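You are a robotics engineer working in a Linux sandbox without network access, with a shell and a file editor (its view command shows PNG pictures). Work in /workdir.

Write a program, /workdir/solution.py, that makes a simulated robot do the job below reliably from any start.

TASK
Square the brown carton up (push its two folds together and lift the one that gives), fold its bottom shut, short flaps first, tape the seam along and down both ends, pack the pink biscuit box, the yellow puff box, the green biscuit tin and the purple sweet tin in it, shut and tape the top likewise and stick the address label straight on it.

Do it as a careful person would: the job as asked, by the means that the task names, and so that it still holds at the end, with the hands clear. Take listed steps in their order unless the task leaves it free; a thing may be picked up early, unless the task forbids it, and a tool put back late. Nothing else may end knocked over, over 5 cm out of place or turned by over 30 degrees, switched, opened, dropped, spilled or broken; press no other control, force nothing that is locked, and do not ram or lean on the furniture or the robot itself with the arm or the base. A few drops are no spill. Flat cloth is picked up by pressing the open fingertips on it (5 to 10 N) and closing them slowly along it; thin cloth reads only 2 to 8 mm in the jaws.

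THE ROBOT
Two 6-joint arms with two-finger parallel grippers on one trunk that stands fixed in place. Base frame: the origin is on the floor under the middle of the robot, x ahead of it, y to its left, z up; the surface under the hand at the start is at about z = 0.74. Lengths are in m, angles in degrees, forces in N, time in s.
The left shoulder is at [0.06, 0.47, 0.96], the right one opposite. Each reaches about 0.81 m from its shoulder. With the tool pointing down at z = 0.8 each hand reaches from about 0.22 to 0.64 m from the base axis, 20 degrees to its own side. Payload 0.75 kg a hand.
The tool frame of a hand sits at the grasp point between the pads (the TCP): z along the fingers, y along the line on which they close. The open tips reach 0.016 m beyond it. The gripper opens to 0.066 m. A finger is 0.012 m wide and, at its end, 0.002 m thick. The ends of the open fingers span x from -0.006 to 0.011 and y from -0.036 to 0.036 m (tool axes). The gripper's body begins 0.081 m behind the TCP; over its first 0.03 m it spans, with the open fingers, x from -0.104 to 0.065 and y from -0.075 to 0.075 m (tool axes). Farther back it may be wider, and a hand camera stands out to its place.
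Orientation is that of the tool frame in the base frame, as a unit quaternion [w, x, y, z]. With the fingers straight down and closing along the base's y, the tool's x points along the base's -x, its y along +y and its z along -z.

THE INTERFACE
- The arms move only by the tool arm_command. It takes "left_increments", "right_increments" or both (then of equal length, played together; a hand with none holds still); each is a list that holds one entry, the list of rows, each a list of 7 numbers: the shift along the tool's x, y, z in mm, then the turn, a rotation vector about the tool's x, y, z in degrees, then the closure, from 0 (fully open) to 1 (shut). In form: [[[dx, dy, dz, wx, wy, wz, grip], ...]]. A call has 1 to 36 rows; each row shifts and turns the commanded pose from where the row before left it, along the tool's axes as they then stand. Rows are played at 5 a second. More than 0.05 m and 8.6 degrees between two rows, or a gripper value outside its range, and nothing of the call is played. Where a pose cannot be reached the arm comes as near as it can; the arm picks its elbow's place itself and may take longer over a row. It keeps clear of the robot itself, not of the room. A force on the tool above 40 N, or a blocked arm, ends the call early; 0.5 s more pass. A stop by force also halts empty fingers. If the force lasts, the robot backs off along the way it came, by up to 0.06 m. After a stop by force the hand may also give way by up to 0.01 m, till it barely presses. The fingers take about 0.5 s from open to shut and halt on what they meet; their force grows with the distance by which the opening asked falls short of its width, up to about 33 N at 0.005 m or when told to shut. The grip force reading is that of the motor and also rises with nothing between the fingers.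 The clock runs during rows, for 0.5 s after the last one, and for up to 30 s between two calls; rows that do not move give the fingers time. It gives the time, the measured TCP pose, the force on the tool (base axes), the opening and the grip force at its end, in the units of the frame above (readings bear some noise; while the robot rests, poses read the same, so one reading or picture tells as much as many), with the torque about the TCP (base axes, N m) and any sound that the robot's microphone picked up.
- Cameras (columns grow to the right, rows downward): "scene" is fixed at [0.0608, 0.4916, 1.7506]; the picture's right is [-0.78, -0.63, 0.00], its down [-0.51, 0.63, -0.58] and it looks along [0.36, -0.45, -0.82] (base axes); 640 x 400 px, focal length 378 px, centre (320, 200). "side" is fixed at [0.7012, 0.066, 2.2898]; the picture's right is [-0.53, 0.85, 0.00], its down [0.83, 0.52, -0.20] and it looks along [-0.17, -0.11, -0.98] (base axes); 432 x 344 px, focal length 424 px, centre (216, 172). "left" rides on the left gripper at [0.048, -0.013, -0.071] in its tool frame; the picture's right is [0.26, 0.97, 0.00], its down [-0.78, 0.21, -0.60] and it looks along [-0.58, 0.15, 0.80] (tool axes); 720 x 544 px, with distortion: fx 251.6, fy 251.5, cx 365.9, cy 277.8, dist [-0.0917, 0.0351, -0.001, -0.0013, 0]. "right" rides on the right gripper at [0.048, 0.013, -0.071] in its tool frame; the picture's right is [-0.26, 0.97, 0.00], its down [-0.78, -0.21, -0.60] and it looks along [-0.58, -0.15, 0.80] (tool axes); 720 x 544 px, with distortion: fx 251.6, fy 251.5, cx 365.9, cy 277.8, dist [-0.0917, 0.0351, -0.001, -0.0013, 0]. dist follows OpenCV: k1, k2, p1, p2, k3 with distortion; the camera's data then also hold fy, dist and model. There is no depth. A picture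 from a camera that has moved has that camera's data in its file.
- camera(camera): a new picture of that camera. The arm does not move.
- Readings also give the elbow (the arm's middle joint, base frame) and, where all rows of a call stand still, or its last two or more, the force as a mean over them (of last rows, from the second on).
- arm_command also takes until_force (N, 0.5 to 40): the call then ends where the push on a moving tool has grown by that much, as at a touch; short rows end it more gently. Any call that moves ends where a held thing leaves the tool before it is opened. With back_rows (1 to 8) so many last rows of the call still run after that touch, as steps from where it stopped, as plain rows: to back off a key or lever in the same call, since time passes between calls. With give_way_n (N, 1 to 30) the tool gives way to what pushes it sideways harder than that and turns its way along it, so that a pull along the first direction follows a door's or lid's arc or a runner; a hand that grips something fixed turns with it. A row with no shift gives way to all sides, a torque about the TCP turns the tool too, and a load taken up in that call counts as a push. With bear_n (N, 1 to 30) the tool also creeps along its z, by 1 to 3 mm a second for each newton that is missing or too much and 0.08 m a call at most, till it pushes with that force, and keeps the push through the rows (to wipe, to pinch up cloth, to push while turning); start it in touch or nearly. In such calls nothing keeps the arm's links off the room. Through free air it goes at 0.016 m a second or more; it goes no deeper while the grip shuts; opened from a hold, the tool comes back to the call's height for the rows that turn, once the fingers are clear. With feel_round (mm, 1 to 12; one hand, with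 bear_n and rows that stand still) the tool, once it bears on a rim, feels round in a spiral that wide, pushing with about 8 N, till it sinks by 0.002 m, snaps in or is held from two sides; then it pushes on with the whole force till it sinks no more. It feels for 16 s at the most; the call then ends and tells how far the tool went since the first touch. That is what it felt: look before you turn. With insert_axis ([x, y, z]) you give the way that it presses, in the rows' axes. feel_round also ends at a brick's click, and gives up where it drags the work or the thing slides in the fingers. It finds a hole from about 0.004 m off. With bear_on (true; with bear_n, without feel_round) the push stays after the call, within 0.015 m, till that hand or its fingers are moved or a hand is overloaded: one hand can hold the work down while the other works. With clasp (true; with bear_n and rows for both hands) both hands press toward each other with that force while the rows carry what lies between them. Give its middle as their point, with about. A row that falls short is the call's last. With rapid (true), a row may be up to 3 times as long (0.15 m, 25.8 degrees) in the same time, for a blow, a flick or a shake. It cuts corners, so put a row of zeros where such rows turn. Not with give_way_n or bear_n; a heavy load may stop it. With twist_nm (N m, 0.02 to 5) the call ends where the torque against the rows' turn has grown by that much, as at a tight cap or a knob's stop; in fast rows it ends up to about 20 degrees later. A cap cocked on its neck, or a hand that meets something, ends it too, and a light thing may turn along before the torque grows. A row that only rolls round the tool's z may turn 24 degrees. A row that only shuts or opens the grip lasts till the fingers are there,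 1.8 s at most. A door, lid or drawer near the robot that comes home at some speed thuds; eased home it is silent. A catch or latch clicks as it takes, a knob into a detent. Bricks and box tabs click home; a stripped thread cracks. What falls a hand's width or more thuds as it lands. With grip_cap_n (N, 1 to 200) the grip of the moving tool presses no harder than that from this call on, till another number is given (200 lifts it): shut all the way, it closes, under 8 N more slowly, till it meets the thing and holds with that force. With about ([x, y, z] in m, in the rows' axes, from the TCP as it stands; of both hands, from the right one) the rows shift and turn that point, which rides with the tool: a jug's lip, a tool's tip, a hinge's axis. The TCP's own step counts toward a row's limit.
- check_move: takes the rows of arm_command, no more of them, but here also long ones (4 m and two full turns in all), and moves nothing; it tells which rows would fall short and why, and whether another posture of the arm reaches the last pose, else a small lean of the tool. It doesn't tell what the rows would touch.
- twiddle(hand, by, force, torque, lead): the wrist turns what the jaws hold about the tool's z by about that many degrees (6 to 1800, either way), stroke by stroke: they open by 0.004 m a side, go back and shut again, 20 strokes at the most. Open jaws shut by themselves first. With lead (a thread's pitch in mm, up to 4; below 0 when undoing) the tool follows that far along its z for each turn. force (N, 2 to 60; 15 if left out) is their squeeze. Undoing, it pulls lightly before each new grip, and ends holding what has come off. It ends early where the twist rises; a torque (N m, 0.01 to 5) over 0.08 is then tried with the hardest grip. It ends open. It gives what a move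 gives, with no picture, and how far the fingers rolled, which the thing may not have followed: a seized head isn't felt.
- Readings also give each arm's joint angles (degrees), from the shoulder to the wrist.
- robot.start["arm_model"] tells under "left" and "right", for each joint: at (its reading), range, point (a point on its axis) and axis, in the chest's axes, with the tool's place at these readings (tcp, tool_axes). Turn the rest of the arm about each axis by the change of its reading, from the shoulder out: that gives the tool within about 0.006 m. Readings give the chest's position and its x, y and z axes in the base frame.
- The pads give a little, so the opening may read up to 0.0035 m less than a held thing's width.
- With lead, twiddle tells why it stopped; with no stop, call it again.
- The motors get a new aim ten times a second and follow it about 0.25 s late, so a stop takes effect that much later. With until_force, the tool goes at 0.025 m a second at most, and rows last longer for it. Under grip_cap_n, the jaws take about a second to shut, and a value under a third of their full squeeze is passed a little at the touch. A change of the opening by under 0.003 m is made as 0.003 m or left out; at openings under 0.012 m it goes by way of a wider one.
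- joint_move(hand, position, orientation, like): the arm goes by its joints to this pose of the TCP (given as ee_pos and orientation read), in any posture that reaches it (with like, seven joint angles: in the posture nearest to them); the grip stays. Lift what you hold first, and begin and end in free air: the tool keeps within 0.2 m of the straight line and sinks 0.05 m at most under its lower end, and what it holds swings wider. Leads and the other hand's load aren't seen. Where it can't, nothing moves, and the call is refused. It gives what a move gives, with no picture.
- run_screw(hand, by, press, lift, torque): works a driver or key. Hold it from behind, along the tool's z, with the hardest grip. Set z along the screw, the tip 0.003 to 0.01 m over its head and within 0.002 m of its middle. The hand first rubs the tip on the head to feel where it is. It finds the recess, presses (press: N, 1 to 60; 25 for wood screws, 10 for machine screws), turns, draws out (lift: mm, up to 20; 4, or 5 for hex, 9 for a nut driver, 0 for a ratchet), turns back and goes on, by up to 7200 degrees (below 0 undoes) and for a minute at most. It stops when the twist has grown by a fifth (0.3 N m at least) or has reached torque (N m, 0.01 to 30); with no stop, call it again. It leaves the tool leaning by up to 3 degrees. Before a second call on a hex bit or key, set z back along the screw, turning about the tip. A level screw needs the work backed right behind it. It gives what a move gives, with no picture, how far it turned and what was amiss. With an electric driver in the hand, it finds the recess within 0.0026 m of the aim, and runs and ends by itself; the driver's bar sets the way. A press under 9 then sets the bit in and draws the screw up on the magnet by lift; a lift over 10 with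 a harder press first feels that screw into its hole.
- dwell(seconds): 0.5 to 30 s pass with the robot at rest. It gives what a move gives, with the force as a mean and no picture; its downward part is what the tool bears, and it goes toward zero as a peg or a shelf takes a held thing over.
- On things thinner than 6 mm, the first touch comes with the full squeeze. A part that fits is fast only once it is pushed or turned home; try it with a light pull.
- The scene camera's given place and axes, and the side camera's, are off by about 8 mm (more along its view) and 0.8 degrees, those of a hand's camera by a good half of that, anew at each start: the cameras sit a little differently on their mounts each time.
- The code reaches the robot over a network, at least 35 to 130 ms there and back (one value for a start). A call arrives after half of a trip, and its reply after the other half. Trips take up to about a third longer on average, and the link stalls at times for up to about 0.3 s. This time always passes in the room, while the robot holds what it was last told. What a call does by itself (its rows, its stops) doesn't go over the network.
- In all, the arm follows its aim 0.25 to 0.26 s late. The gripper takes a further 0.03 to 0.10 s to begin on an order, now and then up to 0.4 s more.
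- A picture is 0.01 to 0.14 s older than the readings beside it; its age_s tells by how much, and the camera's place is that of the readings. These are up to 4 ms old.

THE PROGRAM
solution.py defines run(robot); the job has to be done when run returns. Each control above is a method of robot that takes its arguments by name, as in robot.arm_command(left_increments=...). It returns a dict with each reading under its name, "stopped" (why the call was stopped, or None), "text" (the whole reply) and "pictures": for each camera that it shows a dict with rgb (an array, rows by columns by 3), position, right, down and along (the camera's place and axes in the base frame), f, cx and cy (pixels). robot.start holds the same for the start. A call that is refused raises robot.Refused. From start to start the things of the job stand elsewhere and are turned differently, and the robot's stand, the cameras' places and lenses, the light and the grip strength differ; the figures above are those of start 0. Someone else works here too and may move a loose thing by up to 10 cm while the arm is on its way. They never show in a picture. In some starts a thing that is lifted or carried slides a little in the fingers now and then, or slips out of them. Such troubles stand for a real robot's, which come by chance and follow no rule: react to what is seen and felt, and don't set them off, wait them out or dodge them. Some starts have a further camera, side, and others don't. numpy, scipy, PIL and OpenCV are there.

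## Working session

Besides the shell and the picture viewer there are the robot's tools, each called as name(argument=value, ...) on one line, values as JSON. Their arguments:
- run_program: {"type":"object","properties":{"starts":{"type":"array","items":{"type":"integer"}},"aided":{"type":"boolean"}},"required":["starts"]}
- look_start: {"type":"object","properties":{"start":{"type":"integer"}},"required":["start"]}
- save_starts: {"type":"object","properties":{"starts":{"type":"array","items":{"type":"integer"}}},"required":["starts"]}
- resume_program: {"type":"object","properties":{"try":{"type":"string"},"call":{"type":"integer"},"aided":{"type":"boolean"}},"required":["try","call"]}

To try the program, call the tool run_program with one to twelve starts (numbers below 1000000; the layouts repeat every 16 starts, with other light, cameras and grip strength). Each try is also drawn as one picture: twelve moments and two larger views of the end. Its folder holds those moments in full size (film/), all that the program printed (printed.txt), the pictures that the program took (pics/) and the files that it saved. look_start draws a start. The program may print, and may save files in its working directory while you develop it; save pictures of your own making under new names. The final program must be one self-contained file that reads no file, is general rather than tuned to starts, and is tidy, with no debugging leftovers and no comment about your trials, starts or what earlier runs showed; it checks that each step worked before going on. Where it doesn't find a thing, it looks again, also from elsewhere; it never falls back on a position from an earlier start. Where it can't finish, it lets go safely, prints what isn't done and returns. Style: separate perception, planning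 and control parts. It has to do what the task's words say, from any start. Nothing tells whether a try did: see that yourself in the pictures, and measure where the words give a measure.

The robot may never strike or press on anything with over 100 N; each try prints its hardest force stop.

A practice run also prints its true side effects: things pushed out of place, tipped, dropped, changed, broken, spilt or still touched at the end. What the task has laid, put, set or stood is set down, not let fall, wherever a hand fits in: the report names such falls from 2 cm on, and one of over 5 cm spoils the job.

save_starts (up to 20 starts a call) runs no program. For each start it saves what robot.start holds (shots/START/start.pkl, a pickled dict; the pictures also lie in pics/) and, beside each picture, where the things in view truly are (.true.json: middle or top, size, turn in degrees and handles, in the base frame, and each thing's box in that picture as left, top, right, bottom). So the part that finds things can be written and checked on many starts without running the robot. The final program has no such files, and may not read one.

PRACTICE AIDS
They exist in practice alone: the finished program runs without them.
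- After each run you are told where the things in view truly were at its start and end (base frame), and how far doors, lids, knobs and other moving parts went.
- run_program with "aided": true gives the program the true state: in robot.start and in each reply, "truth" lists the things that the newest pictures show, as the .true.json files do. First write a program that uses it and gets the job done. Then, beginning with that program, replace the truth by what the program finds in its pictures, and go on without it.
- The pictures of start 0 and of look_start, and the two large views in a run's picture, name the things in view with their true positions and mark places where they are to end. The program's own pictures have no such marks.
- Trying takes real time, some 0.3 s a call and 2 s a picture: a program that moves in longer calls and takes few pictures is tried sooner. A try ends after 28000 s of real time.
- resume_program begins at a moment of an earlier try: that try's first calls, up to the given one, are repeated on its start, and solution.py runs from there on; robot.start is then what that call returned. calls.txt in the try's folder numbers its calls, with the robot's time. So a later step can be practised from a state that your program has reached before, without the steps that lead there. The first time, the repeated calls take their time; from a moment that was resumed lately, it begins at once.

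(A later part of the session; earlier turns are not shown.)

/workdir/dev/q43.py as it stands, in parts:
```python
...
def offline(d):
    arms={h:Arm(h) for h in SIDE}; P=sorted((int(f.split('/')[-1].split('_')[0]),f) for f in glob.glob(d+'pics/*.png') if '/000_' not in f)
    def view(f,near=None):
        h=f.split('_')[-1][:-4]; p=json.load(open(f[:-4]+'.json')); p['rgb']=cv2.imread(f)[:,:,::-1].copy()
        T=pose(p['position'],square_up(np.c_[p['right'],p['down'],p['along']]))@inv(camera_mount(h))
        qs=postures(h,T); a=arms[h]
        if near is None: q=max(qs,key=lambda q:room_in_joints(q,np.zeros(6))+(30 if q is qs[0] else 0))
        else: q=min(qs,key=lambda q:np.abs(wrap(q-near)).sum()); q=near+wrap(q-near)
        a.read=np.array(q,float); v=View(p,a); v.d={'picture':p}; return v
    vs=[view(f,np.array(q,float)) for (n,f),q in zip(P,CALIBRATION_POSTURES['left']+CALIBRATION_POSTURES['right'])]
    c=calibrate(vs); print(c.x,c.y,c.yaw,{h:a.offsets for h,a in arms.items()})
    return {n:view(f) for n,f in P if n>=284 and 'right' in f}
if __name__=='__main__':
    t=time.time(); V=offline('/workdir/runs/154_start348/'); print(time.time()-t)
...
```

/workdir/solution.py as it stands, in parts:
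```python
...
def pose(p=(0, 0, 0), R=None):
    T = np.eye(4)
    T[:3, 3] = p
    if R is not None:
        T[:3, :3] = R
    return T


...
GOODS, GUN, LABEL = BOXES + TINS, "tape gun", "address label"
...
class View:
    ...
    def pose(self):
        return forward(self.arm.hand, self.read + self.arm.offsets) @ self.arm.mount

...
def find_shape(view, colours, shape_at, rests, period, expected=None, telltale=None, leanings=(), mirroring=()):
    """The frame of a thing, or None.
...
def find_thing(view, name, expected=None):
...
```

```bash
cp /workdir/dev/final_155.py /workdir/solution.py; d=$(ls -d /workdir/runs/*_start348 | tail -1); echo $d; grep -v "^    thing\|^    carton" $d/log.txt | cut -c1-170 | head -90; grep "thing" $d/log.txt | cut -c1-200 | head -40
```

```text
/workdir/runs/155_start348
left [ 0.361 -0.01   1.07 ] 0.066
right [ 0.465 -0.421  0.953] 0.0295
  > tape_seam  call 0 t=398
  > tidy_gun  call 0 t=398
  > lead tape gun call 16 t=432
    snap 18 lead mid [ 0.376 -0.014  0.864] yaw 58.0 tilt 90 bbf=53 btf=0 bw=93 fbf=53 ftf=1 lbf=96 ltf~0 lw=87 rbf=98 rw~87  [0.471, -0.074, 0.864]
    snap 20 lead mid [ 0.376 -0.014  0.864] yaw 58.0 tilt 90 bbf=53 btf~0 bw=93 fbf=53 ftf~1 lbf=96 ltf~0 lw=87 rbf=98 rtf=1 rw~87  [0.471, -0.074, 0.864]
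    snap 22 lead mid [ 0.376 -0.014  0.864] yaw 58.0 tilt 90 bbf=53 btf~0 bw=93 fbf=53 ftf~1 lbf=96 ltf~0 lw=87 rbf=98 rtf=1 rw~87  [0.471, -0.074, 0.864]
    snap 24 lead mid [ 0.376 -0.014  0.864] yaw 58.0 tilt 90 bbf=53 btf~0 bw=93 fbf=53 ftf~1 lbf=96 ltf~0 lw=87 rbf=98 rtf=1 rw~87  [0.471, -0.074, 0.864]
    snap 26 lead mid [ 0.376 -0.014  0.864] yaw 58.0 tilt 90 bbf=53 btf~0 bw=93 fbf=53 ftf=1 lbf=96 ltf~0 lw=87 rbf=98 rtf~1 rw~87  [0.471, -0.074, 0.864]
    snap 28 lead mid [ 0.376 -0.014  0.864] yaw 58.0 tilt 90 bbf=53 btf~0 bw=93 fbf=53 ftf=1 lbf=96 ltf~0 lw=87 rbf=98 rtf~1 rw~87  [0.471, -0.074, 0.864]
    snap 30 lead mid [ 0.376 -0.014  0.864] yaw 58.0 tilt 90 bbf=53 btf~0 bw=93 fbf=53 ftf=1 lbf=96 ltf~0 lw=87 rbf=98 rtf=1 rw~87  [0.471, -0.074, 0.864]
  > lead tape gun call 33 t=461
    snap 35 lead mid [ 0.376 -0.014  0.864] yaw 58.0 tilt 90 bbf=53 btf~0 bw=93 fbf=53 ftf~1 lbf=96 ltf~0 lw=87 rbf=98 rtf~1 rw=87  [0.471, -0.074, 0.864]
    snap 37 lead mid [ 0.376 -0.014  0.864] yaw 58.0 tilt 90 bbf=53 btf~0 bw=93 fbf=53 ftf~1 lbf=96 ltf~0 lw=87 rbf=98 rtf~1 rw=87  [0.471, -0.074, 0.864]
    snap 39 lead mid [ 0.376 -0.014  0.864] yaw 58.0 tilt 90 bbf=53 btf~0 bw=93 fbf=53 ftf~1 lbf=96 ltf~0 lw=87 rbf=98 rtf~1 rw=87  [0.471, -0.074, 0.864]
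    snap 41 lead mid [ 0.376 -0.014  0.864] yaw 58.0 tilt 90 bbf=53 btf~0 bw=93 fbf=53 ftf~1 lbf=96 ltf~0 lw=87 rbf=98 rtf~1 rw=87  [0.471, -0.074, 0.864]
    snap 43 lead mid [ 0.376 -0.014  0.864] yaw 58.0 tilt 90 bbf=53 btf~0 bw=93 fbf=53 ftf=1 lbf=96 ltf~0 lw=87 rbf=98 rtf~1 rw=87  [0.471, -0.074, 0.864]
    snap 45 lead mid [ 0.376 -0.014  0.864] yaw 58.0 tilt 90 bbf=53 btf~0 bw=93 fbf=53 ftf~1 lbf=96 ltf~0 lw=87 rbf=98 rtf~1 rw=87  [0.471, -0.074, 0.864]
    snap 47 lead mid [ 0.376 -0.014  0.864] yaw 58.0 tilt 90 bbf=53 btf~0 bw=93 fbf=53 ftf~1 lbf=96 ltf~0 lw=87 rbf=98 rtf~1 rw=87  [0.471, -0.074, 0.864]
    snap 49 lead mid [ 0.376 -0.014  0.864] yaw 58.0 tilt 90 bbf=53 btf~0 bw=93 fbf=53 ftf=1 lbf=96 ltf~0 lw=87 rbf=98 rtf~1 rw=87  [0.471, -0.074, 0.864]
  > lead tape gun call 52 t=490
    snap 54 lead mid [ 0.376 -0.014  0.864] yaw 58.0 tilt 90 bbf=53 btf~0 bw=93 fbf=53 ftf=1 lbf=96 ltf~0 lw=87 rbf=98 rtf~1 rw~87  [0.471, -0.074, 0.864]
    snap 56 lead mid [ 0.376 -0.014  0.864] yaw 58.0 tilt 90 bbf=53 btf~0 bw=93 fbf=53 ftf=1 lbf=96 ltf~0 lw=87 rbf=98 rtf~1 rw~87  [0.471, -0.074, 0.864]
    snap 58 lead mid [ 0.376 -0.014  0.864] yaw 58.0 tilt 90 bbf=53 btf~0 bw=93 fbf=53 ftf=1 lbf=96 ltf~0 lw=87 rbf=98 rtf~1 rw~87  [0.471, -0.074, 0.864]
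    snap 60 lead mid [ 0.376 -0.014  0.864] yaw 58.0 tilt 90 bbf=53 btf~0 bw=93 fbf=53 ftf=1 lbf=96 ltf~0 lw=87 rbf=98 rtf~1 rw~87  [0.471, -0.074, 0.864]
    snap 62 lead mid [ 0.376 -0.014  0.864] yaw 58.0 tilt 90 bbf=53 btf~0 bw=93 fbf=53 ftf=1 lbf=96 ltf~0 lw=87 rbf=98 rtf~1 rw~87  [0.471, -0.074, 0.864]
    snap 64 lead mid [ 0.376 -0.014  0.864] yaw 58.0 tilt 90 bbf=53 btf~0 bw=93 fbf=53 ftf=1 lbf=96 ltf~0 lw=87 rbf=98 rtf~1 rw~87  [0.471, -0.074, 0.864]
    snap 66 lead mid [ 0.376 -0.014  0.864] yaw 58.0 tilt 90 bbf=53 btf=0 bw=93 fbf=53 ftf=1 lbf=96 ltf~0 lw=87 rbf=98 rtf~1 rw~87  [0.471, -0.074, 0.864]
  > drag_carton  call 75 t=518
  > take_gun  call 94 t=544
  > run_tape  call 106 t=572
      ! 111 579.4 heard: rip
      ! 113 581.9 heard: rip
      ! 116 590.6 heard: rip
      ! 117 592.0 heard: rip
      ! 118 594.1 heard: rip
      ! 122 603.0 heard: rip
      ! 123 605.2 heard: rip, rip
      ! 124 607.5 heard: rip, rip
      ! 128 617.4 heard: rip
      ! 131 620.1 heard: rip
      ! 132 624.7 heard: snap
  > put_gun_back  call 135 t=633
  > tidy_gun  call 141 t=651
  > seam_is_taped  call 144 t=658
    tape 147 #########################################################################################################
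    tape 147 ##########
    tape 150 ##############################################################################################???????????
    tape 150 ##########
end 150 671.2 mid [ 0.403 -0.037  0.864] yaw 52.0 tilt 90 bbf=90 btf~0 bw=93 fbf=90 ftf=1 lbf=96 ltf=-0 lw=87 rbf=98 rtf=1 rw=87 
    thing 4 tape gun None true [0.485, -0.331, 0.789] yaw -118.0 tilt 90
    thing 7 tape gun None true [0.485, -0.331, 0.789] yaw -118.0 tilt 90
    thing 10 tape gun None true [0.485, -0.331, 0.789] yaw -118.0 tilt 90
    thing 13 tape gun (array([ 0.481, -0.338,  0.79 ]), -116, [-1, 0]) true [0.485, -0.331, 0.789] yaw -118.0 tilt 90
    thing 16 tape gun (array([ 0.478, -0.334,  0.79 ]), -119, [-1, 0]) true [0.485, -0.331, 0.789] yaw -118.0 tilt 90
    thing 33 tape gun (array([ 0.378, -0.361,  0.769]), -166, [0, 1]) true [0.384, -0.358, 0.769] yaw -165.0 tilt 0
    thing 52 tape gun (array([ 0.402, -0.394,  0.769]), -21, [0, 1]) true [0.405, -0.391, 0.769] yaw -20.0 tilt 0
    thing 69 tape gun (array([ 0.405, -0.427,  0.769]), 9, [0, 1]) true [0.409, -0.424, 0.769] yaw 9.0 tilt 0
    thing 97 tape gun (array([ 0.405, -0.427,  0.769]), 9, [0, 1]) true [0.409, -0.424, 0.769] yaw 9.0 tilt 0
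    thing 101 tape gun (array([ 0.402, -0.428,  0.769]), 8, [0, 1]) true [0.409, -0.424, 0.769] yaw 9.0 tilt 0
    thing 144 tape gun (array([ 0.415, -0.422,  0.769]), 8, [0, 1]) true [0.418, -0.42, 0.769] yaw 8.0 tilt 0
```

View /workdir/runs/155_start348/film.png

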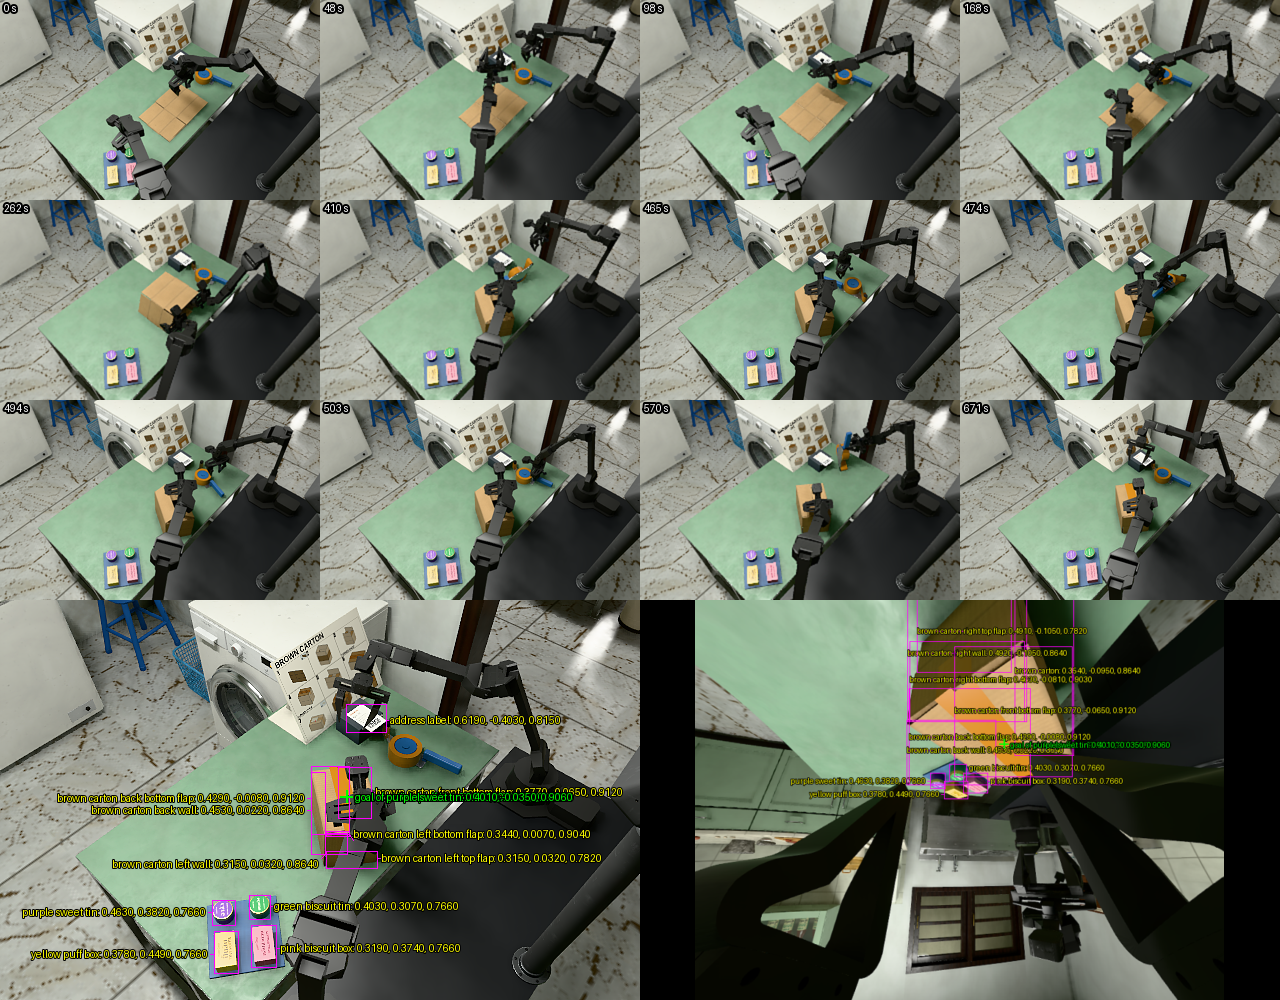

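```bash
cd /workdir/dev; ./mk final; cmp ../solution.py final_155.py && echo "final build in place"; python3 /tmp/lint.py | head -2; awk 'length>120' ../solution.py; grep -n "open(\|pickle\|truth\|/workdir" ../solution.py | grep -v pop_open
cat > q49.py <<'E'
import importlib.util, warnings; warnings.simplefilter('ignore')
exec(open('q43.py').read().split("if __name__")[0].replace("return {n:view(f) for n,f in P if n>=284 and 'right' in f}","return [view(f) for n,f in P if n>125]"))
def load(p):
    s=importlib.util.spec_from_file_location('m',p); m=importlib.util.module_from_spec(s); s.loader.exec_module(m); return m
old,new=load('final_154.py'),load('/workdir/solution.py'); same=n=found=0
for s in (340,345,349):
    V=offline(f'/workdir/runs/154_start{s}/')
    jobs=[(v,lambda m,v,name=name:m.find_thing(v,name)) for v in [v for v in V if v.arm.hand=='right'][:1]+[v for v in V if v.arm.hand=='right'][8:14] for name in (GUN,LABEL)]
    jobs+=[(V[-1],lambda m,v:m.find_shape(v,[m.white],m.label_shape,[pose(0.84*Z)],180))]
    for v,f in jobs:
        a,b=f(old,v),f(new,v); n+=1; found+=b is not None; same+=(a is None and b is None) or (a is not None and b is not None and np.allclose(a,b))
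print('same',same,'of',n,'found',found, callable(new.run))
E
timeout 400 python3 q49.py | tail -1
```

```text
final build in place
unused top-level: []
undefined: []
same 45 of 45 found 24 True
```

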